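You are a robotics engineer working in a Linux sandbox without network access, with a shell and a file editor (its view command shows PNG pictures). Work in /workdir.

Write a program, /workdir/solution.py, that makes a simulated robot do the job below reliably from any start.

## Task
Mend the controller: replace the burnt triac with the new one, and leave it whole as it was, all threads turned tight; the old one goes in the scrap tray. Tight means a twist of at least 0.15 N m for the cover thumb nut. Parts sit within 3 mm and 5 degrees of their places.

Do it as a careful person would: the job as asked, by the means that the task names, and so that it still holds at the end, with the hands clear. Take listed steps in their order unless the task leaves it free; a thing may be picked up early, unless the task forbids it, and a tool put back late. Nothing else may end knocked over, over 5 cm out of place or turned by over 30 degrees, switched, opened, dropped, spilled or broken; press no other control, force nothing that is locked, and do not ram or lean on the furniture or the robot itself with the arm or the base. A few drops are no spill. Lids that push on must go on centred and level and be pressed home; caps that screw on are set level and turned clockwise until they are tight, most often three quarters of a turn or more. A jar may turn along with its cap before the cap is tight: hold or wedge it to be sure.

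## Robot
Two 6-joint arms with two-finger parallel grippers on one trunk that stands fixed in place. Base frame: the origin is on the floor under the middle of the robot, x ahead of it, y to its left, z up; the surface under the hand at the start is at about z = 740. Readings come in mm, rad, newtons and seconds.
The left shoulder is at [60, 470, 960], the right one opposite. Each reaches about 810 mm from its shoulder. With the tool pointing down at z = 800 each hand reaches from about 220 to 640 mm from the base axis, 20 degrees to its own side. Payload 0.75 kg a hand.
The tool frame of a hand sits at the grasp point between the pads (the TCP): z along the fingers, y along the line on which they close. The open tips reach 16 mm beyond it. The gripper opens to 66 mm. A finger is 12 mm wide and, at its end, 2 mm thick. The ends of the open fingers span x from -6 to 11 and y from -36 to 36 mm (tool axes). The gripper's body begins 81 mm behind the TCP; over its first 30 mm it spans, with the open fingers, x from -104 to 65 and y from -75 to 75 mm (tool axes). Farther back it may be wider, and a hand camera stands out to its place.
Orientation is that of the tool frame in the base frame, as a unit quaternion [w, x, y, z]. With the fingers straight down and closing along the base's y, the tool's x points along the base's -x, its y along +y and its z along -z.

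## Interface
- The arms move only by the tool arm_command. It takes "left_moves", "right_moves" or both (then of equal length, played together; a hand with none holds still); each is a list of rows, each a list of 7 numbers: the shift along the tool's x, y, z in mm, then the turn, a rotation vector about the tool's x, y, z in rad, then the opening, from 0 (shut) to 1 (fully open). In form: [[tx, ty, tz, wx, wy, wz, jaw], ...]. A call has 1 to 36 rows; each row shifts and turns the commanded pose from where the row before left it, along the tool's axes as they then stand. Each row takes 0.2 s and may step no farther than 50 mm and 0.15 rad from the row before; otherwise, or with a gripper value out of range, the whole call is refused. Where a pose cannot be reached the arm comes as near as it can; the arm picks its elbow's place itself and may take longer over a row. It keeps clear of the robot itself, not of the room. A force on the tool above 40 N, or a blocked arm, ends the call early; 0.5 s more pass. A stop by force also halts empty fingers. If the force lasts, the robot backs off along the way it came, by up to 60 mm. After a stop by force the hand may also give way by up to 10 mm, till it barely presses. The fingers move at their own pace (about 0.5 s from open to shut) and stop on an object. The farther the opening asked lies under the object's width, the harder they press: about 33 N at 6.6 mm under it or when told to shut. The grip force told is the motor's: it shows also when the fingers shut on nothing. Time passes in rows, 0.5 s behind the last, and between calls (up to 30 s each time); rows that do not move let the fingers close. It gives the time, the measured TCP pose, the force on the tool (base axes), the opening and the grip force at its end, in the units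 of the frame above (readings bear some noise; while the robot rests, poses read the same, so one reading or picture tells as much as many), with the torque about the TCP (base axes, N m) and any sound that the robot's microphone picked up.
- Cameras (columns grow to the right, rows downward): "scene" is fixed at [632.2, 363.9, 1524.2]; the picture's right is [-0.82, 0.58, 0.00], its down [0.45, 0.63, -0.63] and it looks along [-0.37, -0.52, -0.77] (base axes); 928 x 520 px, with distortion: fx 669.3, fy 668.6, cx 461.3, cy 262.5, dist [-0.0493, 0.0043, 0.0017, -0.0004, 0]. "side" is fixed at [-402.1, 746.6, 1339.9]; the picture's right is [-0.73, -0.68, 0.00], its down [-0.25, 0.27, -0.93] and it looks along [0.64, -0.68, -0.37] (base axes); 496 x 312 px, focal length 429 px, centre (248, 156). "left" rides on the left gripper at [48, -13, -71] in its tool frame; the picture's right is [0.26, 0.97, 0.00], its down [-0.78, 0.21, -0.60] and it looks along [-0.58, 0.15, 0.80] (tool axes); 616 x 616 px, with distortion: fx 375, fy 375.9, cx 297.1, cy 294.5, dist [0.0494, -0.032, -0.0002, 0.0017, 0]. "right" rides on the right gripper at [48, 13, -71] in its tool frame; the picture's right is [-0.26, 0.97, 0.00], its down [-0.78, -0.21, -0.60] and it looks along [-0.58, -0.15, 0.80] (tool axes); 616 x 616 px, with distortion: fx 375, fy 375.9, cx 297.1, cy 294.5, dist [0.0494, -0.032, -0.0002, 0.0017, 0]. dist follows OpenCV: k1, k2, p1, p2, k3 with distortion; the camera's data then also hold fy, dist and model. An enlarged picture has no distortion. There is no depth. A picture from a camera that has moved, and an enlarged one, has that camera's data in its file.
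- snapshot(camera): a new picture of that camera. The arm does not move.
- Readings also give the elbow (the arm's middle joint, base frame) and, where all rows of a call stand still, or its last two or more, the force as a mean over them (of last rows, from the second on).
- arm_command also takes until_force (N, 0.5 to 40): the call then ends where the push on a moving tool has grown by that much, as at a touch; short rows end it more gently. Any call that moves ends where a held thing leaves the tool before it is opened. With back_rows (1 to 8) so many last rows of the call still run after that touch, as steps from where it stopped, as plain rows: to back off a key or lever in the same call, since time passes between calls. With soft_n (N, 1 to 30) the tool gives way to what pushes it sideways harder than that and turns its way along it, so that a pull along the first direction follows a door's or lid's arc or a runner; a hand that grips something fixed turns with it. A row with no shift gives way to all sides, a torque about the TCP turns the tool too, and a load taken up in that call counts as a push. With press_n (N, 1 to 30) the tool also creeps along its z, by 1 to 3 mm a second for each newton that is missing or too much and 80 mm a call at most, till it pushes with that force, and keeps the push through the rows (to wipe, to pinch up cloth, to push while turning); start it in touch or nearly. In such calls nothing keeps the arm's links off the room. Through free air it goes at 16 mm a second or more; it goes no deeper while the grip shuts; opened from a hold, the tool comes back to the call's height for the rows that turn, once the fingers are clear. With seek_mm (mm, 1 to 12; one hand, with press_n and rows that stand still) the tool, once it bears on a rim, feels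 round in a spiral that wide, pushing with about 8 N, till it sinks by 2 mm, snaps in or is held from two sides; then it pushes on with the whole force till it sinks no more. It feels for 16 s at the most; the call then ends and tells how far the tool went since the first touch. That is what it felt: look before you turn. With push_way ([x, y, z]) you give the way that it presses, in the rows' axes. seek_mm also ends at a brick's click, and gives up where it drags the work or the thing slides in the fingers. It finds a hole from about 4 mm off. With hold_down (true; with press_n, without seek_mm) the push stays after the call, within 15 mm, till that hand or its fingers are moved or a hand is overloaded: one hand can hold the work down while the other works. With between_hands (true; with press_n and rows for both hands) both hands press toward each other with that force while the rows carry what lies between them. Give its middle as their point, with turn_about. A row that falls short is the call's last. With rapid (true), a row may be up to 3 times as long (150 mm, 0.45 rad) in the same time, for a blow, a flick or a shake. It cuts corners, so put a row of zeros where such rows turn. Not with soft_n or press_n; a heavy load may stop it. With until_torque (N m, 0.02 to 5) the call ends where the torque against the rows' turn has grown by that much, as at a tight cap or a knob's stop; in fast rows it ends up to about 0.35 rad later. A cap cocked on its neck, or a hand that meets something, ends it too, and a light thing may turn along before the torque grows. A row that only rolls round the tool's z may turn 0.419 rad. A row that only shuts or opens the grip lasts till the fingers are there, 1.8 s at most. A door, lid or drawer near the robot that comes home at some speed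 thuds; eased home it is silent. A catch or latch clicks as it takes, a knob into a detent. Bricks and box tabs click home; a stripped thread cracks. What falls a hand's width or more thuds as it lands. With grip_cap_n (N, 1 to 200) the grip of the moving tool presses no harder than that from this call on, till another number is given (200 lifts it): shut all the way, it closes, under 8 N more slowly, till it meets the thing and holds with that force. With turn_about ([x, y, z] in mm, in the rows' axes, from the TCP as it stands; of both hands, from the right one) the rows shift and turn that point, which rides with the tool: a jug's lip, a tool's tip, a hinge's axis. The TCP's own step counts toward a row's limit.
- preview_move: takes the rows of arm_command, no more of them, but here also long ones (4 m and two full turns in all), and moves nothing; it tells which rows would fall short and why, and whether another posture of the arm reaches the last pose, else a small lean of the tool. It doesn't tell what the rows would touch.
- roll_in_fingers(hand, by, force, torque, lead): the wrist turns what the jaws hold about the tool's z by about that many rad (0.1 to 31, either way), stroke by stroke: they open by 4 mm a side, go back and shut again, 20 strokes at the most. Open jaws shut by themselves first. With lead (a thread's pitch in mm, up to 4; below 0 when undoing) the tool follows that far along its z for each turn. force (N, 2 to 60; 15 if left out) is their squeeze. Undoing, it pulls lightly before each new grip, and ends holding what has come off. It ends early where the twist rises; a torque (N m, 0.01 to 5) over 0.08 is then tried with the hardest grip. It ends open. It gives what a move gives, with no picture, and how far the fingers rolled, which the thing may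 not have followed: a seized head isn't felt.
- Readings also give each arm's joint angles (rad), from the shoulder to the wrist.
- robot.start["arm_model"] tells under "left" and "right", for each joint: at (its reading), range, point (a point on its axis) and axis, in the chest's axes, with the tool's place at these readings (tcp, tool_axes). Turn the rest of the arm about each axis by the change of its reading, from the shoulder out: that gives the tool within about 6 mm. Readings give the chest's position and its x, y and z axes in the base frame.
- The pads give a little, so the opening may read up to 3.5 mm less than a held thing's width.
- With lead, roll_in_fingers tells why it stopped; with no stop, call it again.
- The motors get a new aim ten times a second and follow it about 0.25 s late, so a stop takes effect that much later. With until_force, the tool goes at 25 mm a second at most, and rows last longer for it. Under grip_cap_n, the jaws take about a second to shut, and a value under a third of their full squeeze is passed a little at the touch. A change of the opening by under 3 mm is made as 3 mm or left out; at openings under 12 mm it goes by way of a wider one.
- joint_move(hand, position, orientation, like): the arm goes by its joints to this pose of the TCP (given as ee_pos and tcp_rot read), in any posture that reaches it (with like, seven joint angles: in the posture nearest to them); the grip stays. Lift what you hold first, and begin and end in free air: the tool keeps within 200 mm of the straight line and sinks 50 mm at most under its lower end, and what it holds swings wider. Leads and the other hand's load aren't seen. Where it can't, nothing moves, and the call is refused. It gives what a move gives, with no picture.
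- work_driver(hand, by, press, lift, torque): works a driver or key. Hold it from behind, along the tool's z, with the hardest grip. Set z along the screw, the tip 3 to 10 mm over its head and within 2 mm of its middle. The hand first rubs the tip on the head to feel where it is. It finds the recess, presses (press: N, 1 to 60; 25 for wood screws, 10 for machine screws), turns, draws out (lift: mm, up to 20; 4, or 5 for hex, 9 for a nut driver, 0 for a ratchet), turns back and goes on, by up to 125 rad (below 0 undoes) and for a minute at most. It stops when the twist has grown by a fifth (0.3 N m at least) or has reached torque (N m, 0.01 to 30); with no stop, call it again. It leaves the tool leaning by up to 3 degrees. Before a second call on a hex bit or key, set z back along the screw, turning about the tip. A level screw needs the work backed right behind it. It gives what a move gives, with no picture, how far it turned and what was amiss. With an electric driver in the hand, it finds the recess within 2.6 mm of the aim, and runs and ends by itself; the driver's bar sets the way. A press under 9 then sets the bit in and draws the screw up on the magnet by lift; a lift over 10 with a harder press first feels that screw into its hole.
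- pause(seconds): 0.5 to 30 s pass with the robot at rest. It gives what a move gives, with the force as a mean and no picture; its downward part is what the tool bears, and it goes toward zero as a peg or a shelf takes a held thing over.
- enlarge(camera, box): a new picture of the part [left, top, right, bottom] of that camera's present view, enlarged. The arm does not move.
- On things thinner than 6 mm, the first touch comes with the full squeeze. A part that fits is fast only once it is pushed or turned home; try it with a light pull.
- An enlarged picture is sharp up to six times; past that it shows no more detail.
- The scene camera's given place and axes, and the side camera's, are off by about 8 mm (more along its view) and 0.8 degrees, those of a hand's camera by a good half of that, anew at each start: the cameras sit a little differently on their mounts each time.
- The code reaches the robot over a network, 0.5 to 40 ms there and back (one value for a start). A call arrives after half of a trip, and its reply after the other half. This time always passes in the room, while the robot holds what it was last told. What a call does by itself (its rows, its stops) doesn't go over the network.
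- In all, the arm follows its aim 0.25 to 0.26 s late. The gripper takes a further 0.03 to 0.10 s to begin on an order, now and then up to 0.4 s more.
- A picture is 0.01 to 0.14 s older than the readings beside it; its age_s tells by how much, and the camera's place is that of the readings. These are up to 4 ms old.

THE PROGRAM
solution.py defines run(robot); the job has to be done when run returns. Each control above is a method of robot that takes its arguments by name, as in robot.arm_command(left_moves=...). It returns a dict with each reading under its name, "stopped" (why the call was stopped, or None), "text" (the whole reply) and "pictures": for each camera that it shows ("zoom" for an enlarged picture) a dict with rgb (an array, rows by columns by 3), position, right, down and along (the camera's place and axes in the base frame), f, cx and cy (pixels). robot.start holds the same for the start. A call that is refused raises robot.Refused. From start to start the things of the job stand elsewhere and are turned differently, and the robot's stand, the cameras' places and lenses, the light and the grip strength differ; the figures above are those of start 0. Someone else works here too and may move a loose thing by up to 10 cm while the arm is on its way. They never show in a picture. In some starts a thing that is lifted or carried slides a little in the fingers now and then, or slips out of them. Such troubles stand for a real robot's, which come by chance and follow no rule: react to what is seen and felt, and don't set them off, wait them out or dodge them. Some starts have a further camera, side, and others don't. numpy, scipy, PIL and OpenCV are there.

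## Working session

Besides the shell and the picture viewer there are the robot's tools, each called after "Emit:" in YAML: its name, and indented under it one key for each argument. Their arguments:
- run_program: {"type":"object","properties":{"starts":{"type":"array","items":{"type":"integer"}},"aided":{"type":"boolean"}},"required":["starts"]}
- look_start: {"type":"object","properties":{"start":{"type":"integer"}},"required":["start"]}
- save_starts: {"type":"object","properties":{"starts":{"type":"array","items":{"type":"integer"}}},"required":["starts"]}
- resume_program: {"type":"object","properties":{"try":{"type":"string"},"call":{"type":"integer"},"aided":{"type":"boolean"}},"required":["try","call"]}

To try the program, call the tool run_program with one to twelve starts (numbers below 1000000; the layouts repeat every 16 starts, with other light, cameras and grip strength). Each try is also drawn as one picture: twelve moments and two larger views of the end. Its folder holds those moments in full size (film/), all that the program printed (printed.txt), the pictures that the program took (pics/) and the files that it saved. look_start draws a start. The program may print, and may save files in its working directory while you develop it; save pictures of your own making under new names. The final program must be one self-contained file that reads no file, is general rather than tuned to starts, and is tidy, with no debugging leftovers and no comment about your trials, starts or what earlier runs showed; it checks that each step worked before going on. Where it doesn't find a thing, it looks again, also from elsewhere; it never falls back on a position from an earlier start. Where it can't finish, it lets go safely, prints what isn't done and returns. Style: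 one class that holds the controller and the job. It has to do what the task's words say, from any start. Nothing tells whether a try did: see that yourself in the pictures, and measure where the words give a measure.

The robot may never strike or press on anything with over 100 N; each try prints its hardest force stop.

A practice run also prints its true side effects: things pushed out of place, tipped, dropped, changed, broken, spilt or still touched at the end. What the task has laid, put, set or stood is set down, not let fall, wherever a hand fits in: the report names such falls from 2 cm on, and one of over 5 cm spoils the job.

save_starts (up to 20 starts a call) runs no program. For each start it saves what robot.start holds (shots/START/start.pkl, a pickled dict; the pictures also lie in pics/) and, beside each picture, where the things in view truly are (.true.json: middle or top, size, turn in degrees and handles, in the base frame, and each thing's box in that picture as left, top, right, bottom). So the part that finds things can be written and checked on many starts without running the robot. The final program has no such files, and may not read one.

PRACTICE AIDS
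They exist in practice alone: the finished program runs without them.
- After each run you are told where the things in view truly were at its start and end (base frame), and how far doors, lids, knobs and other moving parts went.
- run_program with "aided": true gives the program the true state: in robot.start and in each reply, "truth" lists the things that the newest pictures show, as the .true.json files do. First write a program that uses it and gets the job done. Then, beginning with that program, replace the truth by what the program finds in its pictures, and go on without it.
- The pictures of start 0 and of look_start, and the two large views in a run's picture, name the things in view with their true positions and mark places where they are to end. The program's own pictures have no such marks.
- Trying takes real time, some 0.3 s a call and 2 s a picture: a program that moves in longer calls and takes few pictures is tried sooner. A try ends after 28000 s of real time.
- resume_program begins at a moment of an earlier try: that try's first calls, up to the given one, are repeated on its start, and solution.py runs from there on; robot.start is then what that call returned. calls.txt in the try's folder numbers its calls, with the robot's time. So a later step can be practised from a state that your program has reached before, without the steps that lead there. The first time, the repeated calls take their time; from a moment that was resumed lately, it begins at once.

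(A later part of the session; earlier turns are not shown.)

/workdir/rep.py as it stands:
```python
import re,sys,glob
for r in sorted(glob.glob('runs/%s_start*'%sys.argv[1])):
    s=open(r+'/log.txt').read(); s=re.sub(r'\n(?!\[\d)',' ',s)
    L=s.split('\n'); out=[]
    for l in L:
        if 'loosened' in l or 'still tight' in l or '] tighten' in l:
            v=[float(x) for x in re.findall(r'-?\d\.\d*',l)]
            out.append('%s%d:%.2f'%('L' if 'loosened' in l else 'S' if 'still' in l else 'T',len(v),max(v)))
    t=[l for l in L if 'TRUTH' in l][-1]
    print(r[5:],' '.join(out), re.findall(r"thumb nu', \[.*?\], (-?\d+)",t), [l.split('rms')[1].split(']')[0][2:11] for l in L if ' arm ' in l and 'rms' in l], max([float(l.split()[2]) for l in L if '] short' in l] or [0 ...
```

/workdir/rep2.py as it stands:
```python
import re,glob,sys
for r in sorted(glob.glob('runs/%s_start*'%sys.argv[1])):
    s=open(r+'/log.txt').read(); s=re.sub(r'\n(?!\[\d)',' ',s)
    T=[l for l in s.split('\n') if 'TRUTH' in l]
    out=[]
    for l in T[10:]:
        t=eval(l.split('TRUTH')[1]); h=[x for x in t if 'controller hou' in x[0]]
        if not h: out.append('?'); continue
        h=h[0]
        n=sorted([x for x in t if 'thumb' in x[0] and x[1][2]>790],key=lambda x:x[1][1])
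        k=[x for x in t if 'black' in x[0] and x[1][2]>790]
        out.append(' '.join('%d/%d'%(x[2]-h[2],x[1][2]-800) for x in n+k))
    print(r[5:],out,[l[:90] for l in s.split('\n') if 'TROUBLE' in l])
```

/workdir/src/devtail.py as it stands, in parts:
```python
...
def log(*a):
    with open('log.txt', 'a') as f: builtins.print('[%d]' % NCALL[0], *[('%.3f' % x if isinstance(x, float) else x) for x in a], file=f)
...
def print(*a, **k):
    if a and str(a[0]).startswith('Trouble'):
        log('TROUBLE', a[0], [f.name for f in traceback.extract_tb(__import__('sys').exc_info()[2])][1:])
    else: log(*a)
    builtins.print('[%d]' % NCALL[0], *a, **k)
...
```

Emit:
run_program:
  starts: [159,160,161,162,163,164,165,166,167,168,169,170]
  aided: true

```text
start 159: the program ran to its end; ended at 898 s after 763 calls; force stops 0; side effects: none; picture: runs/069_start159/film.png
truly, at the start (base frame, mm): cream cover middle [444.0, -97.0, 790.0], turned -90.0 degrees; triac middle [368.0, 115.0, 759.0], turned -41.0 degrees; cover thumb nut middle [444.0, -31.0, 801.0], turned -90.0 degrees; cover thumb nut middle [444.0, -163.0, 801.0], turned -90.0 degrees; black controller knob middle [444.0, -123.0, 807.0], turned -90.0 degrees; scrap tray top [449.0, 108.0, 755.0], turned -90.0 degrees; controller housing middle [444.0, -97.0, 781.0], turned -90.0 degrees; green project board middle [399.0, -97.0, 751.0], turned -90.0 degrees; scrap tray middle [449.0, 108.0, 760.0], turned -90.0 degrees; controller leaflet middle [685.0, -108.0, 873.0], turned -88.0 degrees
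truly, at the end (base frame, mm): cream cover middle [443.0, -99.0, 790.0], turned -90.0 degrees; triac middle [443.0, -70.0, 772.0], turned -90.0 degrees; cover thumb nut middle [443.0, -34.0, 801.0], turned -55.0 degrees; cover thumb nut middle [443.0, -166.0, 801.0], turned -45.0 degrees; black controller knob middle [443.0, -126.0, 807.0], turned -91.0 degrees; burnt triac middle [449.0, 107.0, 766.0], turned -90.0 degrees; scrap tray top [449.0, 108.0, 755.0], turned -90.0 degrees; scrap tray middle [449.0, 108.0, 760.0], turned -90.0 degrees; controller housing middle [443.0, -100.0, 781.0], turned -90.0 degrees; green project board middle [400.0, -96.0, 751.0], turned -90.0 degrees; blue t-shirt middle [603.0, 434.0, 786.0], its own corners (two of the hem, then the upper outer ends) [[561.0, 336.0, 742.0], [579.0, 368.0, 741.0], [642.0, 337.0, 770.0], [629.0, 338.0, 744.0]], the middle of its top edge [624.0, 493.0, 819.0], 12% lying open; controller leaflet middle [685.0, -108.0, 873.0], turned -88.0 degrees
[636] Trouble: the knob is not where it was.
[763] ALL DONE

start 160: the program ran to its end; ended at 1028 s after 862 calls; force stops 0; side effects: none; picture: runs/069_start160/film.png
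truly, at the start (base frame, mm): cream cover middle [444.0, -97.0, 790.0], turned -90.0 degrees; triac middle [312.0, 59.0, 759.0], turned 140.0 degrees; cover thumb nut middle [444.0, -31.0, 801.0], turned -90.0 degrees; cover thumb nut middle [444.0, -163.0, 801.0], turned -90.0 degrees; black controller knob middle [444.0, -123.0, 807.0], turned -90.0 degrees; scrap tray top [412.0, 108.0, 755.0], turned -8.0 degrees; scrap tray middle [412.0, 108.0, 760.0], turned -8.0 degrees; controller housing middle [444.0, -97.0, 781.0], turned -90.0 degrees; green project board middle [399.0, -97.0, 751.0], turned -90.0 degrees; controller leaflet middle [648.0, -118.0, 873.0], turned -90.0 degrees
truly, at the end (base frame, mm): cream cover middle [442.0, -97.0, 790.0], turned -89.0 degrees; triac middle [442.0, -68.0, 772.0], turned -90.0 degrees; cover thumb nut middle [441.0, -32.0, 801.0], turned -38.0 degrees; cover thumb nut middle [442.0, -164.0, 801.0], turned 111.0 degrees; black controller knob middle [442.0, -124.0, 807.0], turned -88.0 degrees; burnt triac middle [413.0, 108.0, 766.0], turned -87.0 degrees; scrap tray top [412.0, 108.0, 755.0], turned -8.0 degrees; scrap tray middle [412.0, 108.0, 760.0], turned -8.0 degrees; controller housing middle [442.0, -98.0, 781.0], turned -90.0 degrees; green project board middle [400.0, -96.0, 751.0], turned -90.0 degrees; controller leaflet middle [648.0, -118.0, 873.0], turned -90.0 degrees; blue t-shirt middle [603.0, 434.0, 786.0], its own corners (two of the hem, then the upper outer ends) [[561.0, 336.0, 742.0], [579.0, 368.0, 741.0], [642.0, 337.0, 770.0], [629.0, 338.0, 744.0]], the middle of its top edge [624.0, 493.0, 819.0], 12% lying open
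[196] Trouble: the right nut has slipped out of the fingers.
[862] ALL DONE

start 161: the program ran to its end; ended at 1162 s after 970 calls; force stops 0; side effects: none; picture: runs/069_start161/film.png
truly, at the start (base frame, mm): cream cover middle [494.0, -97.0, 790.0], turned -90.0 degrees; triac middle [372.0, 55.0, 759.0], turned 121.0 degrees; cover thumb nut middle [494.0, -31.0, 801.0], turned -90.0 degrees; cover thumb nut middle [494.0, -163.0, 801.0], turned -90.0 degrees; black controller knob middle [494.0, -123.0, 807.0], turned -90.0 degrees; scrap tray top [454.0, 115.0, 755.0], turned 86.0 degrees; controller housing middle [494.0, -97.0, 781.0], turned -90.0 degrees; green project board middle [449.0, -97.0, 751.0], turned -90.0 degrees; scrap tray middle [454.0, 115.0, 760.0], turned 86.0 degrees; controller leaflet middle [734.0, -90.0, 873.0], turned -99.0 degrees
truly, at the end (base frame, mm): cream cover middle [494.0, -98.0, 790.0], turned -90.0 degrees; triac middle [494.0, -68.0, 772.0], turned -90.0 degrees; cover thumb nut middle [493.0, -32.0, 801.0], turned -42.0 degrees; cover thumb nut middle [494.0, -164.0, 801.0], turned -39.0 degrees; black controller knob middle [494.0, -124.0, 807.0], turned -28.0 degrees; burnt triac middle [454.0, 115.0, 766.0], turned -90.0 degrees; scrap tray top [454.0, 115.0, 755.0], turned 86.0 degrees; scrap tray middle [454.0, 115.0, 760.0], turned 86.0 degrees; green project board middle [450.0, -97.0, 751.0], turned -90.0 degrees; controller housing middle [494.0, -98.0, 781.0], turned -90.0 degrees; blue t-shirt middle [653.0, 435.0, 786.0], its own corners (two of the hem, then the upper outer ends) [[610.0, 337.0, 742.0], [628.0, 368.0, 741.0], [692.0, 338.0, 770.0], [678.0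, 339.0, 744.0]], the middle of its top edge [674.0, 493.0, 819.0], 12% lying open
[507] Trouble: the right nut has shifted in the fingers.
[688] Trouble: the left nut is not between the fingers.
[814] Trouble: the knob has slipped out of the fingers.
[841] Trouble: the right hand closed to 0 mm on a thing of 34 mm.
[970] ALL DONE

start 162: the program ran to its end; ended at 972 s after 819 calls; force stops 0; side effects: none; picture: runs/069_start162/film.png
truly, at the start (base frame, mm): cream cover middle [444.0, -47.0, 790.0], turned -90.0 degrees; triac middle [292.0, 87.0, 759.0], turned -49.0 degrees; cover thumb nut middle [444.0, 19.0, 801.0], turned -90.0 degrees; cover thumb nut middle [444.0, -113.0, 801.0], turned -90.0 degrees; black controller knob middle [444.0, -73.0, 807.0], turned -90.0 degrees; scrap tray top [449.0, 158.0, 755.0], turned -90.0 degrees; controller housing middle [444.0, -47.0, 781.0], turned -90.0 degrees; green project board middle [399.0, -47.0, 751.0], turned -90.0 degrees; scrap tray middle [449.0, 158.0, 760.0], turned -90.0 degrees
truly, at the end (base frame, mm): cream cover middle [442.0, -47.0, 790.0], turned -89.0 degrees; triac middle [440.0, -17.0, 772.0], turned -89.0 degrees; cover thumb nut middle [440.0, 19.0, 801.0], turned -46.0 degrees; cover thumb nut middle [442.0, -113.0, 801.0], turned -38.0 degrees; black controller knob middle [441.0, -73.0, 807.0], turned -89.0 degrees; burnt triac middle [449.0, 156.0, 766.0], turned -90.0 degrees; scrap tray top [449.0, 158.0, 755.0], turned -90.0 degrees; scrap tray middle [449.0, 158.0, 760.0], turned -90.0 degrees; controller housing middle [441.0, -47.0, 781.0], turned -89.0 degrees; green project board middle [400.0, -47.0, 751.0], turned -90.0 degrees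; blue t-shirt middle [603.0, 484.0, 786.0], its own corners (two of the hem, then the upper outer ends) [[561.0, 386.0, 742.0], [579.0, 418.0, 741.0], [642.0, 387.0, 770.0], [629.0, 388.0, 744.0]], the middle of its top edge [624.0, 543.0, 819.0], 12% lying open
[334] Trouble: the cover has slipped out of the fingers.
[819] ALL DONE

start 163: the program ran to its end; ended at 1008 s after 851 calls; force stops 1, the hardest at 40 N; side effects: none; picture: runs/069_start163/film.png
truly, at the start (base frame, mm): cream cover middle [444.0, -97.0, 790.0], turned -90.0 degrees; triac middle [303.0, 65.0, 759.0], turned 28.0 degrees; cover thumb nut middle [444.0, -31.0, 801.0], turned -90.0 degrees; cover thumb nut middle [444.0, -163.0, 801.0], turned -90.0 degrees; black controller knob middle [444.0, -123.0, 807.0], turned -90.0 degrees; scrap tray top [449.0, 108.0, 755.0], turned -90.0 degrees; scrap tray middle [449.0, 108.0, 760.0], turned -90.0 degrees; controller housing middle [444.0, -97.0, 781.0], turned -90.0 degrees; green project board middle [399.0, -97.0, 751.0], turned -90.0 degrees; controller leaflet middle [697.0, -98.0, 873.0], turned -95.0 degrees
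truly, at the end (base frame, mm): cream cover middle [442.0, -100.0, 790.0], turned -90.0 degrees; triac middle [442.0, -70.0, 772.0], turned -90.0 degrees; cover thumb nut middle [442.0, -34.0, 801.0], turned -103.0 degrees; cover thumb nut middle [443.0, -166.0, 801.0], turned -26.0 degrees; black controller knob middle [443.0, -126.0, 807.0], turned -90.0 degrees; burnt triac middle [446.0, 108.0, 766.0], turned -89.0 degrees; scrap tray top [450.0, 108.0, 755.0], turned -90.0 degrees; scrap tray middle [450.0, 108.0, 760.0], turned -90.0 degrees; controller housing middle [443.0, -100.0, 781.0], turned -90.0 degrees; green project board middle [400.0, -96.0, 751.0], turned -90.0 degrees; blue t-shirt middle [603.0, 434.0, 786.0], its own corners (two of the hem, then the upper outer ends) [[561.0, 336.0, 742.0], [579.0, 368.0, 741.0], [642.0, 337.0, 770.0], [629.0, 338.0, 744.0]], the middle of its top edge [624.0, 493.0, 819.0], 12% lying open; controller leaflet middle [697.0, -98.0, 873.0], turned -95.0 degrees
[313] Trouble: the left nut is not between the fingers.
[489] Trouble: the cover has slipped out of the fingers.
[851] ALL DONE

start 164: the program ran to its end; ended at 954 s after 785 calls; force stops 0; side effects: none; picture: runs/069_start164/film.png
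truly, at the start (base frame, mm): cream cover middle [444.0, -97.0, 790.0], turned -90.0 degrees; triac middle [333.0, 64.0, 759.0], turned 139.0 degrees; cover thumb nut middle [444.0, -31.0, 801.0], turned -90.0 degrees; cover thumb nut middle [444.0, -163.0, 801.0], turned -90.0 degrees; black controller knob middle [444.0, -123.0, 807.0], turned -90.0 degrees; scrap tray top [493.0, 51.0, 755.0], turned -171.0 degrees; scrap tray middle [493.0, 51.0, 760.0], turned -171.0 degrees; controller housing middle [444.0, -97.0, 781.0], turned -90.0 degrees; green project board middle [399.0, -97.0, 751.0], turned -90.0 degrees; controller leaflet middle [705.0, -77.0, 873.0], turned -87.0 degrees
truly, at the end (base frame, mm): cream cover middle [443.0, -99.0, 790.0], turned -90.0 degrees; triac middle [442.0, -70.0, 772.0], turned -90.0 degrees; cover thumb nut middle [442.0, -34.0, 801.0], turned -102.0 degrees; cover thumb nut middle [443.0, -166.0, 801.0], turned -37.0 degrees; black controller knob middle [442.0, -126.0, 807.0], turned -105.0 degrees; burnt triac middle [496.0, 52.0, 766.0], turned -99.0 degrees; scrap tray top [494.0, 51.0, 755.0], turned -171.0 degrees; controller housing middle [442.0, -100.0, 781.0], turned -90.0 degrees; green project board middle [400.0, -96.0, 751.0], turned -90.0 degrees; scrap tray middle [494.0, 51.0, 760.0], turned -171.0 degrees; controller leaflet middle [705.0, -77.0, 873.0], turned -87.0 degrees
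[785] ALL DONE

start 165: the program ran to its end; ended at 909 s after 768 calls; force stops 0; side effects: none; picture: runs/069_start165/film.png
truly, at the start (base frame, mm): cream cover middle [444.0, -47.0, 790.0], turned -90.0 degrees; triac middle [336.0, 100.0, 759.0], turned -79.0 degrees; cover thumb nut middle [444.0, 19.0, 801.0], turned -90.0 degrees; cover thumb nut middle [444.0, -113.0, 801.0], turned -90.0 degrees; black controller knob middle [444.0, -73.0, 807.0], turned -90.0 degrees; scrap tray top [427.0, 127.0, 755.0], turned -170.0 degrees; controller housing middle [444.0, -47.0, 781.0], turned -90.0 degrees; green project board middle [399.0, -47.0, 751.0], turned -90.0 degrees; scrap tray middle [427.0, 127.0, 760.0], turned -170.0 degrees; controller leaflet middle [735.0, -54.0, 873.0], turned -78.0 degrees
truly, at the end (base frame, mm): cream cover middle [443.0, -44.0, 790.0], turned -89.0 degrees; triac middle [442.0, -15.0, 772.0], turned -90.0 degrees; cover thumb nut middle [442.0, 21.0, 801.0], turned -54.0 degrees; cover thumb nut middle [443.0, -111.0, 801.0], turned -36.0 degrees; black controller knob middle [443.0, -71.0, 807.0], turned -89.0 degrees; burnt triac middle [429.0, 127.0, 766.0], turned -87.0 degrees; scrap tray top [427.0, 128.0, 755.0], turned -170.0 degrees; scrap tray middle [427.0, 128.0, 760.0], turned -170.0 degrees; controller housing middle [442.0, -45.0, 781.0], turned -89.0 degrees; green project board middle [400.0, -46.0, 751.0], turned -90.0 degrees; blue t-shirt middle [603.0, 485.0, 786.0], its own corners (two of the hem, then the upper outer ends) [[560.0, 387.0, 742.0], [578.0, 418.0, 741.0], [642.0, 388.0, 770.0], [628.0, 389.0, 744.0]], the middle of its top edge [624.0, 543.0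, 819.0], 12% lying open
[768] ALL DONE

start 166: the program ran to its end; ended at 983 s after 809 calls; force stops 0; side effects: none; picture: runs/069_start166/film.png
truly, at the start (base frame, mm): cream cover middle [394.0, -47.0, 790.0], turned -90.0 degrees; triac middle [307.0, 161.0, 759.0], turned 17.0 degrees; cover thumb nut middle [394.0, 19.0, 801.0], turned -90.0 degrees; cover thumb nut middle [394.0, -113.0, 801.0], turned -90.0 degrees; black controller knob middle [394.0, -73.0, 807.0], turned -90.0 degrees; scrap tray top [407.0, 110.0, 755.0], turned 165.0 degrees; controller housing middle [394.0, -47.0, 781.0], turned -90.0 degrees; green project board middle [349.0, -47.0, 751.0], turned -90.0 degrees; scrap tray middle [407.0, 110.0, 760.0], turned 165.0 degrees; controller leaflet middle [594.0, -52.0, 873.0], turned -88.0 degrees; blue t-shirt middle [553.0, 484.0, 786.0], its own corners (two of the hem, then the upper outer ends) [[511.0, 386.0, 742.0], [529.0, 418.0, 741.0], [592.0, 387.0, 770.0], [579.0, 388.0, 744.0]], the middle of its top edge [574.0, 543.0, 819.0], 12% lying open
truly, at the end (base frame, mm): cream cover middle [391.0, -52.0, 790.0], turned -90.0 degrees; triac middle [391.0, -23.0, 772.0], turned -89.0 degrees; cover thumb nut middle [390.0, 13.0, 801.0], turned -38.0 degrees; cover thumb nut middle [391.0, -119.0, 801.0], turned -46.0 degrees; black controller knob middle [391.0, -79.0, 807.0], turned -90.0 degrees; burnt triac middle [407.0, 111.0, 766.0], turned -91.0 degrees; scrap tray top [407.0, 110.0, 755.0], turned 165.0 degrees; scrap tray middle [407.0, 110.0, 760.0], turned 165.0 degrees; controller housing middle [391.0, -53.0, 781.0], turned -90.0 degrees; green project board middle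 [350.0, -46.0, 751.0], turned -90.0 degrees; controller leaflet middle [594.0, -52.0, 873.0], turned -88.0 degrees; blue t-shirt middle [553.0, 484.0, 786.0], its own corners (two of the hem, then the upper outer ends) [[511.0, 386.0, 742.0], [529.0, 418.0, 741.0], [592.0, 387.0, 770.0], [579.0, 388.0, 744.0]], the middle of its top edge [574.0, 543.0, 819.0], 12% lying open
[377] Trouble: the new triac is not where it was.
[809] ALL DONE

start 167: the program ran to its end; ended at 956 s after 811 calls; force stops 0; side effects: none; picture: runs/069_start167/film.png
truly, at the start (base frame, mm): cream cover middle [444.0, -47.0, 790.0], turned -90.0 degrees; triac middle [292.0, 121.0, 759.0], turned -110.0 degrees; cover thumb nut middle [444.0, 19.0, 801.0], turned -90.0 degrees; cover thumb nut middle [444.0, -113.0, 801.0], turned -90.0 degrees; black controller knob middle [444.0, -73.0, 807.0], turned -90.0 degrees; scrap tray top [478.0, 117.0, 755.0], turned 125.0 degrees; scrap tray middle [478.0, 117.0, 760.0], turned 125.0 degrees; controller housing middle [444.0, -47.0, 781.0], turned -90.0 degrees; green project board middle [399.0, -47.0, 751.0], turned -90.0 degrees; controller leaflet middle [668.0, -35.0, 873.0], turned -92.0 degrees; blue t-shirt middle [603.0, 484.0, 786.0], its own corners (two of the hem, then the upper outer ends) [[561.0, 386.0, 742.0], [579.0, 418.0, 741.0], [642.0, 387.0, 770.0], [629.0, 388.0, 744.0]], the middle of its top edge [624.0, 543.0, 819.0], 12% lying open
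truly, at the end (base frame, mm): cream cover middle [443.0, -46.0, 790.0], turned -90.0 degrees; triac middle [442.0, -17.0, 772.0], turned -90.0 degrees; cover thumb nut middle [442.0, 19.0, 801.0], turned -50.0 degrees; cover thumb nut middle [442.0, -113.0, 801.0], turned -37.0 degrees; black controller knob middle [442.0, -73.0, 807.0], turned -89.0 degrees; burnt triac middle [477.0, 116.0, 766.0], turned -89.0 degrees; scrap tray top [478.0, 117.0, 755.0], turned 125.0 degrees; scrap tray middle [478.0, 117.0, 760.0], turned 125.0 degrees; controller housing middle [442.0, -47.0, 781.0], turned -90.0 degrees; green project board middle [400.0, -46.0, 751.0], turned -90.0 degrees; blue t-shirt middle [603.0, 484.0, 786.0], its own corners (two of the hem, then the upper outer ends) [[561.0, 386.0, 742.0], [579.0, 418.0, 741.0], [642.0, 387.0, 770.0], [629.0, 388.0, 744.0]], the middle of its top edge [624.0, 543.0, 819.0], 12% lying open; controller leaflet middle [668.0, -35.0, 873.0], turned -92.0 degrees
[811] ALL DONE

start 168: the program ran to its end; ended at 912 s after 785 calls; force stops 0; side effects: none; picture: runs/069_start168/film.png
truly, at the start (base frame, mm): cream cover middle [444.0, -97.0, 790.0], turned -90.0 degrees; triac middle [301.0, 94.0, 759.0], turned -178.0 degrees; cover thumb nut middle [444.0, -31.0, 801.0], turned -90.0 degrees; cover thumb nut middle [444.0, -163.0, 801.0], turned -90.0 degrees; black controller knob middle [444.0, -123.0, 807.0], turned -90.0 degrees; scrap tray top [407.0, 101.0, 755.0], turned 23.0 degrees; controller housing middle [444.0, -97.0, 781.0], turned -90.0 degrees; green project board middle [399.0, -97.0, 751.0], turned -90.0 degrees; scrap tray middle [407.0, 101.0, 760.0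], turned 23.0 degrees; controller leaflet middle [722.0, -104.0, 873.0], turned -91.0 degrees
truly, at the end (base frame, mm): cream cover middle [445.0, -99.0, 790.0], turned -90.0 degrees; triac middle [445.0, -68.0, 772.0], turned -91.0 degrees; cover thumb nut middle [445.0, -32.0, 801.0], turned -38.0 degrees; cover thumb nut middle [445.0, -164.0, 801.0], turned -37.0 degrees; black controller knob middle [445.0, -124.0, 807.0], turned -90.0 degrees; burnt triac middle [409.0, 100.0, 766.0], turned -89.0 degrees; scrap tray top [407.0, 101.0, 755.0], turned 23.0 degrees; scrap tray middle [407.0, 101.0, 760.0], turned 23.0 degrees; controller housing middle [445.0, -98.0, 781.0], turned -90.0 degrees; green project board middle [400.0, -96.0, 751.0], turned -90.0 degrees; blue t-shirt middle [603.0, 434.0, 786.0], its own corners (two of the hem, then the upper outer ends) [[561.0, 336.0, 742.0], [579.0, 368.0, 741.0], [642.0, 337.0, 770.0], [629.0, 338.0, 744.0]], the middle of its top edge [624.0, 493.0, 819.0], 12% lying open; controller leaflet middle [722.0, -104.0, 873.0], turned -91.0 degrees
[785] ALL DONE

start 169: the program ran to its end; ended at 919 s after 793 calls; force stops 0; side effects: none; picture: runs/069_start169/film.png
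truly, at the start (base frame, mm): cream cover middle [444.0, -97.0, 790.0], turned -90.0 degrees; triac middle [309.0, 38.0, 759.0], turned -66.0 degrees; cover thumb nut middle [444.0, -31.0, 801.0], turned -90.0 degrees; cover thumb nut middle [444.0, -163.0, 801.0], turned -90.0 degrees; black controller knob middle [444.0, -123.0, 807.0], turned -90.0 degrees; scrap tray top [394.0, 75.0, 755.0], turned -13.0 degrees; scrap tray middle [394.0, 75.0, 760.0], turned -13.0 degrees; controller housing middle [444.0, -97.0, 781.0], turned -90.0 degrees; green project board middle [399.0, -97.0, 751.0], turned -90.0 degrees; controller leaflet middle [727.0, -96.0, 873.0], turned -91.0 degrees; blue t-shirt middle [603.0, 434.0, 786.0], its own corners (two of the hem, then the upper outer ends) [[561.0, 336.0, 742.0], [579.0, 368.0, 741.0], [642.0, 337.0, 770.0], [629.0, 338.0, 744.0]], the middle of its top edge [624.0, 493.0, 819.0], 12% lying open
truly, at the end (base frame, mm): cream cover middle [444.0, -98.0, 790.0], turned -90.0 degrees; triac middle [443.0, -68.0, 772.0], turned -90.0 degrees; cover thumb nut middle [443.0, -32.0, 801.0], turned -54.0 degrees; cover thumb nut middle [444.0, -164.0, 801.0], turned -37.0 degrees; black controller knob middle [444.0, -124.0, 807.0], turned -89.0 degrees; burnt triac middle [392.0, 80.0, 766.0], turned -92.0 degrees; scrap tray top [394.0, 75.0, 755.0], turned -13.0 degrees; scrap tray middle [394.0, 75.0, 760.0], turned -13.0 degrees; controller housing middle [443.0, -98.0, 781.0], turned -90.0 degrees; green project board middle [400.0, -96.0, 751.0], turned -90.0 degrees; blue t-shirt middle [603.0, 434.0, 786.0], its own corners (two of the hem, then the upper outer ends) [[561.0, 336.0, 742.0], [579.0, 368.0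, 741.0], [642.0, 337.0, 770.0], [629.0, 338.0, 744.0]], the middle of its top edge [624.0, 493.0, 819.0], 12% lying open
[793] ALL DONE

start 170: the program ran to its end; ended at 960 s after 791 calls; force stops 0; side effects: none; picture: runs/069_start170/film.png
truly, at the start (base frame, mm): cream cover middle [444.0, -97.0, 790.0], turned -90.0 degrees; triac middle [354.0, 81.0, 759.0], turned 124.0 degrees; cover thumb nut middle [444.0, -31.0, 801.0], turned -90.0 degrees; cover thumb nut middle [444.0, -163.0, 801.0], turned -90.0 degrees; black controller knob middle [444.0, -123.0, 807.0], turned -90.0 degrees; scrap tray top [449.0, 108.0, 755.0], turned -90.0 degrees; scrap tray middle [449.0, 108.0, 760.0], turned -90.0 degrees; controller housing middle [444.0, -97.0, 781.0], turned -90.0 degrees; green project board middle [399.0, -97.0, 751.0], turned -90.0 degrees
truly, at the end (base frame, mm): cream cover middle [442.0, -99.0, 790.0], turned -89.0 degrees; triac middle [442.0, -69.0, 772.0], turned -90.0 degrees; cover thumb nut middle [441.0, -33.0, 801.0], turned -73.0 degrees; cover thumb nut middle [443.0, -165.0, 801.0], turned -45.0 degrees; black controller knob middle [443.0, -125.0, 807.0], turned -89.0 degrees; burnt triac middle [452.0, 107.0, 766.0], turned -90.0 degrees; scrap tray top [449.0, 108.0, 755.0], turned -90.0 degrees; scrap tray middle [449.0, 108.0, 760.0], turned -90.0 degrees; controller housing middle [442.0, -99.0, 781.0], turned -89.0 degrees; green project board middle [400.0, -97.0, 751.0], turned -90.0 degrees; blue t-shirt middle [603.0, 434.0, 786.0], its own corners (two of the hem, then the upper outer ends) [[561.0, 336.0, 742.0], [579.0, 368.0, 741.0], [642.0, 337.0, 770.0], [629.0, 338.0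, 744.0]], the middle of its top edge [624.0, 493.0, 819.0], 12% lying open; controller leaflet middle [711.0, -108.0, 873.0], turned -84.0 degrees
[791] ALL DONE
```

```bash
cd /workdir; python3 rep.py 069; python3 rep2.py 069 | cut -c1-330; cat pv.py pf.py; ls runs/069_start161/pics | tail -30; grep -n "knob" runs/069_start161/log.txt | cut -c1-200 | grep -v TRUTH | tail -30
```

```text
069_start159 L13:0.17 L13:0.18 T4:0.27 T3:0.27 T11:0.32 T7:0.29 ['-55', '-45'] ['0.4  0.44', '0.27 0.33'] 0
069_start160 L13:0.17 L13:0.14 T13:0.29 T3:0.29 T4:0.31 T5:0.31 ['-38', '111'] ['0.34 0.42', '0.16 0.19'] 0
069_start161 L18:0.19 L14:0.18 T3:0.28 T3:0.27 T6:0.30 T5:0.27 ['-42', '-39'] ['1.39 1.19', '0.67 1.17'] 7.54
069_start162 L13:0.14 L14:0.15 T3:0.27 T9:0.31 T8:0.31 T4:0.32 ['-46', '-38'] ['0.26 0.54', '0.34 0.22'] 0
069_start163 L20:0.21 L15:0.18 T7:0.28 T6:0.31 T6:0.35 T12:0.28 ['-103', '-26'] ['1.63 1.35', '0.57 0.48'] 0
069_start164 L17:0.17 L15:0.17 T3:0.29 T4:0.28 T5:0.32 T3:0.27 ['-102', '-37'] ['0.51 0.7 ', '0.27 0.41'] 0
069_start165 L17:0.21 L14:0.13 T12:0.28 T2:0.28 T11:0.30 T4:0.30 ['-54', '-36'] ['0.43 0.41', '0.2  0.52'] 0
069_start166 L15:0.18 L15:0.19 T2:0.28 T5:0.29 T4:0.29 T8:0.28 ['-38', '-46'] ['0.58 0.88', '0.2  0.82'] 0
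069_start167 L14:0.17 L16:0.18 T3:0.29 T5:0.29 T9:0.30 T6:0.28 ['-50', '-37'] ['0.25 0.43', '0.34 0.44'] 7.692
069_start168 L16:0.19 L13:0.16 T2:0.28 T4:0.29 T4:0.27 T3:0.27 ['-38', '-37'] ['1.05 1.02', '0.55 1.22'] 6.309
069_start169 L15:0.19 L15:0.20 T6:0.29 T10:0.31 T12:0.32 T4:0.31 ['-54', '-37'] ['2.49 1.51', '0.88 1.38'] 0
069_start170 L15:0.20 L13:0.16 T4:0.32 T5:0.28 T6:0.27 T8:0.28 ['-73', '-45'] ['0.52 0.44', '0.27 0.37'] 0
069_start159 ['46/1', '46/1 37/1', '46/1 37/1 -1/7', '46/1 35/1 -1/7', '45/1 36/1 0/7', '45/1 35/1 -1/7'] ["[636] TROUBLE Trouble: the knob is not where it was. ['put_knob_on', 'fetch', 'take', 'fin"]
069_start160 ['201/1', '202/1 52/1', '202/1 52/1 2/7', '202/1 52/1 2/7', '201/1 52/1 2/7', '201/1 52/1 2/7'] ["[196] TROUBLE Trouble: the right nut has slipped out of the fingers. ['<lambda>', 'unscrew"]
069_start161 ['51/1', '51/1 47/1', '51/1 48/1 61/7', '51/1 47/1 61/7', '50/1 47/1 61/7', '51/1 48/1 62/7'] ["[507] TROUBLE Trouble: the right nut has shifted in the fingers. ['<lambda>', 'screw_on', ", "[688] TROUBLE Trouble: the left nut is not between the fingers. ['<lambda>', 'screw_on', '", "[814] TROUBLE Trouble: the knob h
069_start162 ['53/1', '53/1 44/1', '53/1 44/1 0/7', '53/1 42/1 0/7', '50/1 42/1 0/7', '51/1 43/1 0/7'] ["[334] TROUBLE Trouble: the cover has slipped out of the fingers. ['take_cover_off', 'lift_"]
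069_start163 ['67/1', '68/1 -11/1', '68/1 -11/1 0/7', '68/1 -13/1 0/7', '64/1 -13/1 0/7', '64/1 -13/1 0/7'] ["[313] TROUBLE Trouble: the left nut is not between the fingers. ['<lambda>', 'unscrew', 's", "[489] TROUBLE Trouble: the cover has slipped out of the fingers. ['put_cover_on', 'carry',"]
069_start164 ['52/1', '52/1 -11/1', '52/1 -11/1 -15/7', '52/1 -12/1 -15/7', '52/1 -12/1 -15/7', '53/1 -12/1 -15/7'] []
069_start165 ['55/1', '55/1 37/1', '55/1 37/1 0/7', '55/1 36/1 0/7', '53/1 35/1 0/7', '53/1 35/1 0/7'] []
069_start166 ['50/1', '50/1 53/1', '50/1 53/1 0/7', '50/1 51/1 0/7', '44/1 51/1 0/7', '44/1 52/1 0/7'] ["[377] TROUBLE Trouble: the new triac is not where it was. ['fit_new_triac', 'fetch', 'take"]
069_start167 ['49/1', '66/1 41/1', '66/1 41/1 1/7', '66/1 40/1 1/7', '53/1 40/1 1/7', '53/1 40/1 1/7'] []
069_start168 ['55/1', '54/1 53/1', '54/1 53/1 0/7', '54/1 51/1 0/7', '53/1 51/1 0/7', '53/1 52/1 0/7'] []
069_start169 ['59/1', '59/1 37/1', '59/1 37/1 1/7', '58/1 36/1 1/7', '53/1 36/1 1/7', '53/1 36/1 1/7'] []
069_start170 ['45/1', '46/1 17/1', '46/1 17/1 0/7', '46/1 16/1 0/7', '44/1 16/1 0/7', '44/1 16/1 0/7'] []
# pv.py cols scale run:call ... -> view/a.png
from dev import *
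cols,sc=int(sys.argv[1]),float(sys.argv[2]); ims=[]; cache={}
for a in sys.argv[3:]:
    r,ns=a.split(':'); r='runs/'+r.replace('_','_start')
    V=cache.setdefault(r,None) or views(r); cache[r]=V
    for n in ns.split(','):
        im=cv2.imread(V[int(n)]['file']); im=cv2.resize(im,(int(616*sc),int(616*sc*im.shape[0]/im.shape[1])),interpolation=cv2.INTER_AREA)
        cv2.putText(im,a.split(':')[0]+':'+n,(4,14),0,0.5,(0,255,255),1); ims.append(im)
grid(ims,cols)
# pf.py cols scale files...
from dev import *
cols,sc=int(sys.argv[1]),float(sys.argv[2]); ims=[]
for f in sys.argv[3:]:
    im=cv2.imread(f); im=cv2.resize(im,(int(616*sc),int(616*sc*im.shape[0]/im.shape[1])),interpolation=cv2.INTER_AREA)
    cv2.putText(im,f.split('/')[-1],(4,14),0,0.5,(0,255,255),1); ims.append(im)
grid(ims,cols)
911_zoom.json
911_zoom.png
914_right.json
914_right.png
916_zoom.json
916_zoom.png
927_zoom.json
927_zoom.png
928_right.json
928_right.png
930_zoom.json
930_zoom.png
931_right.json
931_right.png
943_scene.json
943_scene.png
946_right.json
946_right.png
948_right.json
948_right.png
960_zoom.json
960_zoom.png
976_scene.json
976_scene.png
978_right.json
978_right.png
980_right.json
980_right.png
992_zoom.json
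992_zoom.png
293:[801] plan knob 1.000 44.814
294:[803] sight knob 0.812 1.000 [-1.09 -1.3  -0.55 -0.01  0.02  0.  ]
297:[814] TROUBLE Trouble: the knob has slipped out of the fingers. ['put_knob_on', 'line_up', 'carry', 'travel', 'move', 'play', 'lose_hold']
301:[826]   spot knob [ 405.71 -250.25  760.06] 33.521 37.247 0.887 1.000
302:[826]   spot knob [ 405.71 -250.25  760.06] 33.521 37.247 0.336 1.000
303:[826]   spot knob [ 405.71 -250.25  760.06] 33.521 37.247 0.281 1.000
304:[827]   spot knob [ 402.2  -184.79  760.06] 14.219 23.349 0.087 1.000
305:[827]   spot knob [ 402.2  -184.79  760.06] 14.219 23.349 0.268 1.000
306:[827]   spot knob [ 402.2  -184.79  760.06] 14.219 23.349 0.117 1.000
307:[828]   spot knob [ 738.93 -222.31  749.06] 27.135 53.057 0.295 1.000
308:[828]   spot knob [ 738.93 -222.31  749.06] 27.135 53.057 0.588 1.000
309:[828]   spot knob [ 738.93 -222.31  749.06] 27.135 53.057 0.273 1.000
310:[828] found knob [ 405.2  -248.15  760.42] [ 0.  0. -0.]
312:[831] plan knob 1.000 44.803
313:[833] sight knob 0.838 1.000 [ 2.09 -8.02 -0.57 -0.26  0.13 -0.  ]
316:[841] TROUBLE Trouble: the right hand closed to 0 mm on a thing of 34 mm. ['put_knob_on', 'fetch', 'take', 'close_on']
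320:[853]   spot knob [ 421.11 -333.9   760.06] 33.622 43.835 0.852 1.000
321:[853]   spot knob [ 421.11 -333.9   760.06] 33.622 43.835 0.279 1.000
322:[853]   spot knob [ 421.11 -333.9   760.06] 33.622 43.835 0.292 1.000
323:[854]   spot knob [ 393.03 -181.23  760.06] 12.393 53.009 0.087 1.000
324:[854]   spot knob [ 393.03 -181.23  760.06] 12.393 53.009 0.279 1.000
325:[854]   spot knob [ 393.03 -181.23  760.06] 12.393 53.009 0.140 1.000
326:[855]   spot knob [ 739.03 -207.58  749.06] 26.395 60.888 0.288 1.000
327:[855]   spot knob [ 739.03 -207.58  749.06] 26.395 60.888 0.487 1.000
328:[855]   spot knob [ 739.03 -207.58  749.06] 26.395 60.888 0.236 1.000
329:[855] found knob [ 420.95 -331.91  760.01] [ 0.  0. -0.]
331:[858] plan knob 1.000 41.186
332:[860] sight knob 0.825 1.000 [ 2.07 -2.39 -0.   -0.1   0.05  0.  ]
334:[871] hold knob 0.873 0.768 [-1.62 -0.04 -0.24 -0.27 -0.24 -0.  ]
336:[874] hold knob 0.810 0.787 [ 0.01 -0.04 -0.   -0.21  0.12  0.  ]
```

```bash
cd /workdir; ls runs/069_start161/pics/*.png | head -60 | tr '\n' ' '; echo; ls runs/069_start161/pics/*zoom.png | tail -22 | tr '\n' ' '
```

```text
runs/069_start161/pics/000_left.png runs/069_start161/pics/000_right.png runs/069_start161/pics/000_scene.png runs/069_start161/pics/000_side.png runs/069_start161/pics/004_zoom.png runs/069_start161/pics/006_zoom.png runs/069_start161/pics/011_zoom.png runs/069_start161/pics/013_zoom.png runs/069_start161/pics/015_right.png runs/069_start161/pics/018_right.png runs/069_start161/pics/020_right.png runs/069_start161/pics/022_right.png runs/069_start161/pics/025_right.png runs/069_start161/pics/027_right.png runs/069_start161/pics/029_right.png runs/069_start161/pics/032_right.png runs/069_start161/pics/035_left.png runs/069_start161/pics/038_left.png runs/069_start161/pics/040_left.png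 runs/069_start161/pics/043_left.png runs/069_start161/pics/045_left.png runs/069_start161/pics/046_scene.png runs/069_start161/pics/048_left.png runs/069_start161/pics/049_zoom.png runs/069_start161/pics/051_left.png runs/069_start161/pics/052_zoom.png runs/069_start161/pics/054_left.png runs/069_start161/pics/055_zoom.png runs/069_start161/pics/058_scene.png runs/069_start161/pics/060_right.png runs/069_start161/pics/076_right.png runs/069_start161/pics/077_scene.png runs/069_start161/pics/081_left.png runs/069_start161/pics/088_right.png runs/069_start161/pics/1009_scene.png runs/069_start161/pics/1011_right.png runs/069_start161/pics/1013_right.png runs/069_start161/pics/1023_right.png runs/069_start161/pics/1026_scene.png runs/069_start161/pics/105_right.png runs/069_start161/pics/108_right.png runs/069_start161/pics/110_zoom.png runs/069_start161/pics/118_scene.png runs/069_start161/pics/121_right.png runs/069_start161/pics/123_right.png runs/069_start161/pics/136_zoom.png runs/069_start161/pics/168_zoom.png runs/069_start161/pics/177_zoom.png runs/069_start161/pics/186_zoom.png runs/069_start161/pics/195_zoom.png runs/069_start161/pics/203_zoom.png runs/069_start161/pics/211_zoom.png runs/069_start161/pics/223_zoom.png runs/069_start161/pics/231_right.png runs/069_start161/pics/234_right.png runs/069_start161/pics/237_right.png runs/069_start161/pics/239_zoom.png runs/069_start161/pics/246_scene.png runs/069_start161/pics/248_right.png runs/069_start161/pics/250_right.png 
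runs/069_start161/pics/735_zoom.png runs/069_start161/pics/752_zoom.png runs/069_start161/pics/753_zoom.png runs/069_start161/pics/776_zoom.png runs/069_start161/pics/791_zoom.png runs/069_start161/pics/799_zoom.png runs/069_start161/pics/812_zoom.png runs/069_start161/pics/823_zoom.png runs/069_start161/pics/841_zoom.png runs/069_start161/pics/858_zoom.png runs/069_start161/pics/881_zoom.png runs/069_start161/pics/882_zoom.png runs/069_start161/pics/883_zoom.png runs/069_start161/pics/888_zoom.png runs/069_start161/pics/909_zoom.png runs/069_start161/pics/910_zoom.png runs/069_start161/pics/911_zoom.png runs/069_start161/pics/916_zoom.png runs/069_start161/pics/927_zoom.png runs/069_start161/pics/930_zoom.png runs/069_start161/pics/960_zoom.png runs/069_start161/pics/992_zoom.png 
```

```bash
cd /workdir; P=runs/069_start161/pics; python3 pf.py 3 0.75 $P/022_right.png $P/029_right.png $P/110_zoom.png $P/858_zoom.png $P/916_zoom.png $P/1013_right.png
```

```text
(no output)
```

View /workdir/view/a.png

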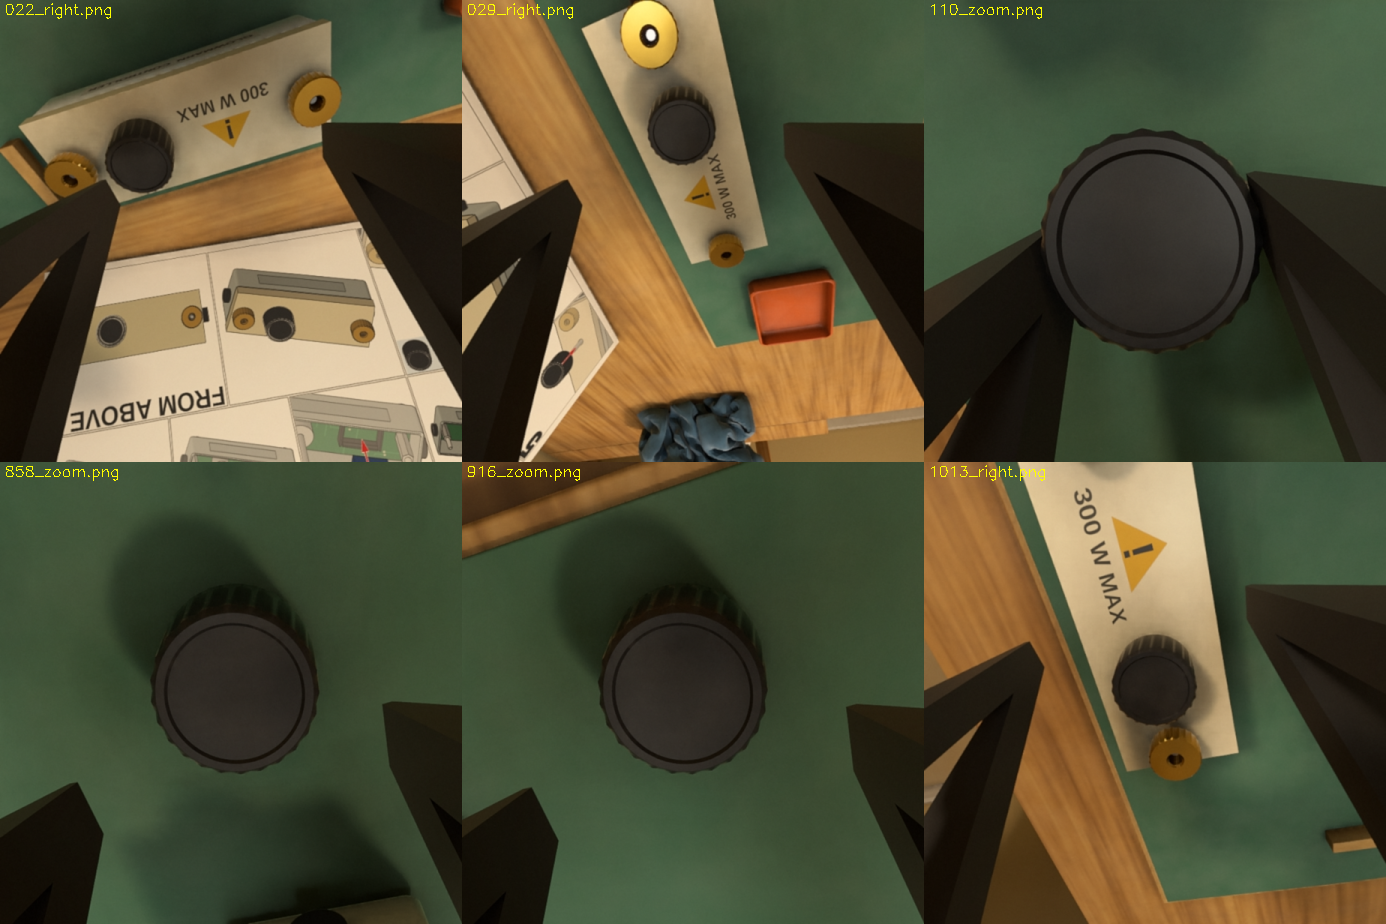

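```bash
cd /workdir; grep -n -i "stop\|force" runs/069_start163/calls.txt | grep -v until_ | head; python3 - <<'EOF'
import re
s=open('runs/069_start163/log.txt').read(); s=re.sub(r'\n(?!\[\d)',' ',s)
for l in s.split('\n'):
    m=re.match(r'\[(\d+)\]',l)
    if m and (296<int(m[1])<345 or 480<int(m[1])<545 or 'STOP' in l.upper()) and 'spot' not in l: print(re.sub(r'\s+',' ',l)[:230])
EOF
```

```text
[298] stroke -5.691 40.294 [-0.01 -0.05 -0.02] 22.600
[302] comes off 0.752 0.707 [-0.2 -2.9 7.85]
[304] comes off 0.489 -0.058 [-2.7 -6.31 12.84]
[309] sight left nut 0.821 1.000 [ 0.68 -0.09 0.2 0.12 0.1 -0. ]
[313] !! stopped in row 6 (right hand): the held thing left the tool; the commanded []
[313] stroke -2.072 42.366 [0.01 0.03 0.04] 0.000
[313] TROUBLE Trouble: the left nut is not between the fingers. ['<lambda>', 'unscrew', 'stroke', 'feel_nut']
[322] controller? 0.974 0.858 [387.37 -98.35 753.86] 0.031
[322] controller? 0.974 0.858 [387.37 -98.36 753.85] 0.031
[322] controller? 0.744 0.858 [387.39 -98.38 753.89] -3.112
[325] found left nut [384.85 -33.18 810.71] [-0. -0. -0.]
[328] controller 0.946 0.906 [ 3.29 -0.32 -0.52 -0.03 -0.21 0.22]
[330] controller 0.907 0.492 [-1.18 1.56 0.81 -0.12 -0.32 -0.15]
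[334] sight left nut 0.821 1.000 [-0.35 -1.84 0.3 0.17 0.08 -0. ]
[342] comes off 0.622 0.959 [-1.81 -1.34 2.38]
[481] controller 0.962 0.935 [ 1.5 1.7 -1.56 -0.13 -0.04 0.34]
[483] sight cover 1.000 0.788 [ 1.42 -1.85 0.31 -0.05 -0.31 -0.07]
[487] gripped 56.900
[489] !! stopped in row 5 (right hand): the held thing left the tool; the commanded []
[489] TROUBLE Trouble: the cover has slipped out of the fingers. ['put_cover_on', 'carry', 'travel', 'move', 'play', 'lose_hold']
[498] found cover [ 461.87 -255.32 769.27] [ 0.18 0.15 -0.14]
[501] controller? 0.968 1.000 [386.55 -97.53 753.12] 0.034
[501] controller? 0.968 1.000 [386.55 -97.53 753.12] 0.034
[501] controller? 0.896 1.000 [386.53 -97.53 753.18] -3.107
[503] controller 0.959 0.885 [ 2.99 -2.41 -1.82 -0.04 -0.15 0.26]
[505] sight cover 1.000 0.792 [ 0.88 -1.46 0.39 -0.27 -0.36 -0.07]
[509] gripped 56.900
[512] hold cover 0.950 0.717 [-0.4 0.02 -1.02 -0.03 -0.02 -0.03]
[513] controller 0.956 0.489 [-0.91 0.58 -0.09 0.02 -0.08 -0.33]
[516] hold cover 0.995 0.720 [-0.07 -0.06 0.14 -0.01 -0.11 -0.09]
[521] cover down [-0. 0.92 21.56 0.13 -0.04 -0.01]
[522] cover down [-0.37 0.1 13.84 -0.16 0.22 0.06]
[523] cover down [-0.16 1.14 6.15 -0.01 -0.04 -0.17]
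[524] cover down [-0.18 1.62 2.35 0.2 -0.22 -0.16]
[525] cover down [-0.04 1.84 1.48 0.36 -0.22 -0.1 ]
[526] cover down [-0.03 1.9 1.48 0.31 -0.19 0.01]
[530] controller 0.996 0.782 [-0.39 0.76 1.54 -0.14 -0.25 -0.17]
[531] TRUTH [('cream cover', [387, -108, 790], -89, 0), ('triac', [386, -79, 772], -89, 0), ('cover thumb nu', [323, -348, 757], -108, 0), ('cover thumb nu', [372, -296, 757], -19, 0), ('black controll', [325, -230, 760], -91, 0),
[531] CHECKPOINT s10 t 602.000
[531] ===== 10 screw the right nut on
[533] controller 0.992 0.863 [ 1.46 -2.7 -0.18 -0.15 -0.23 -0.23]
[533] plan right nut 1.000 31.260
[535] sight right nut 0.738 1.000 [ 0.78 0.14 0.61 0.01 -0.01 -0. ]
[541] gripped 22.400
[544] hold right nut 0.901 0.845 [-0.55 0.03 0.1 0.07 0.2 -0. ]
[552] !! stopped in row 3 (right hand): the force on the tool passed its limit at 40 []
[608] !! stopped in row 32 (right hand): the torque grew by the amount asked; the co []
[711] !! stopped in row 36 (right hand): the torque grew by the amount asked; the co []
```

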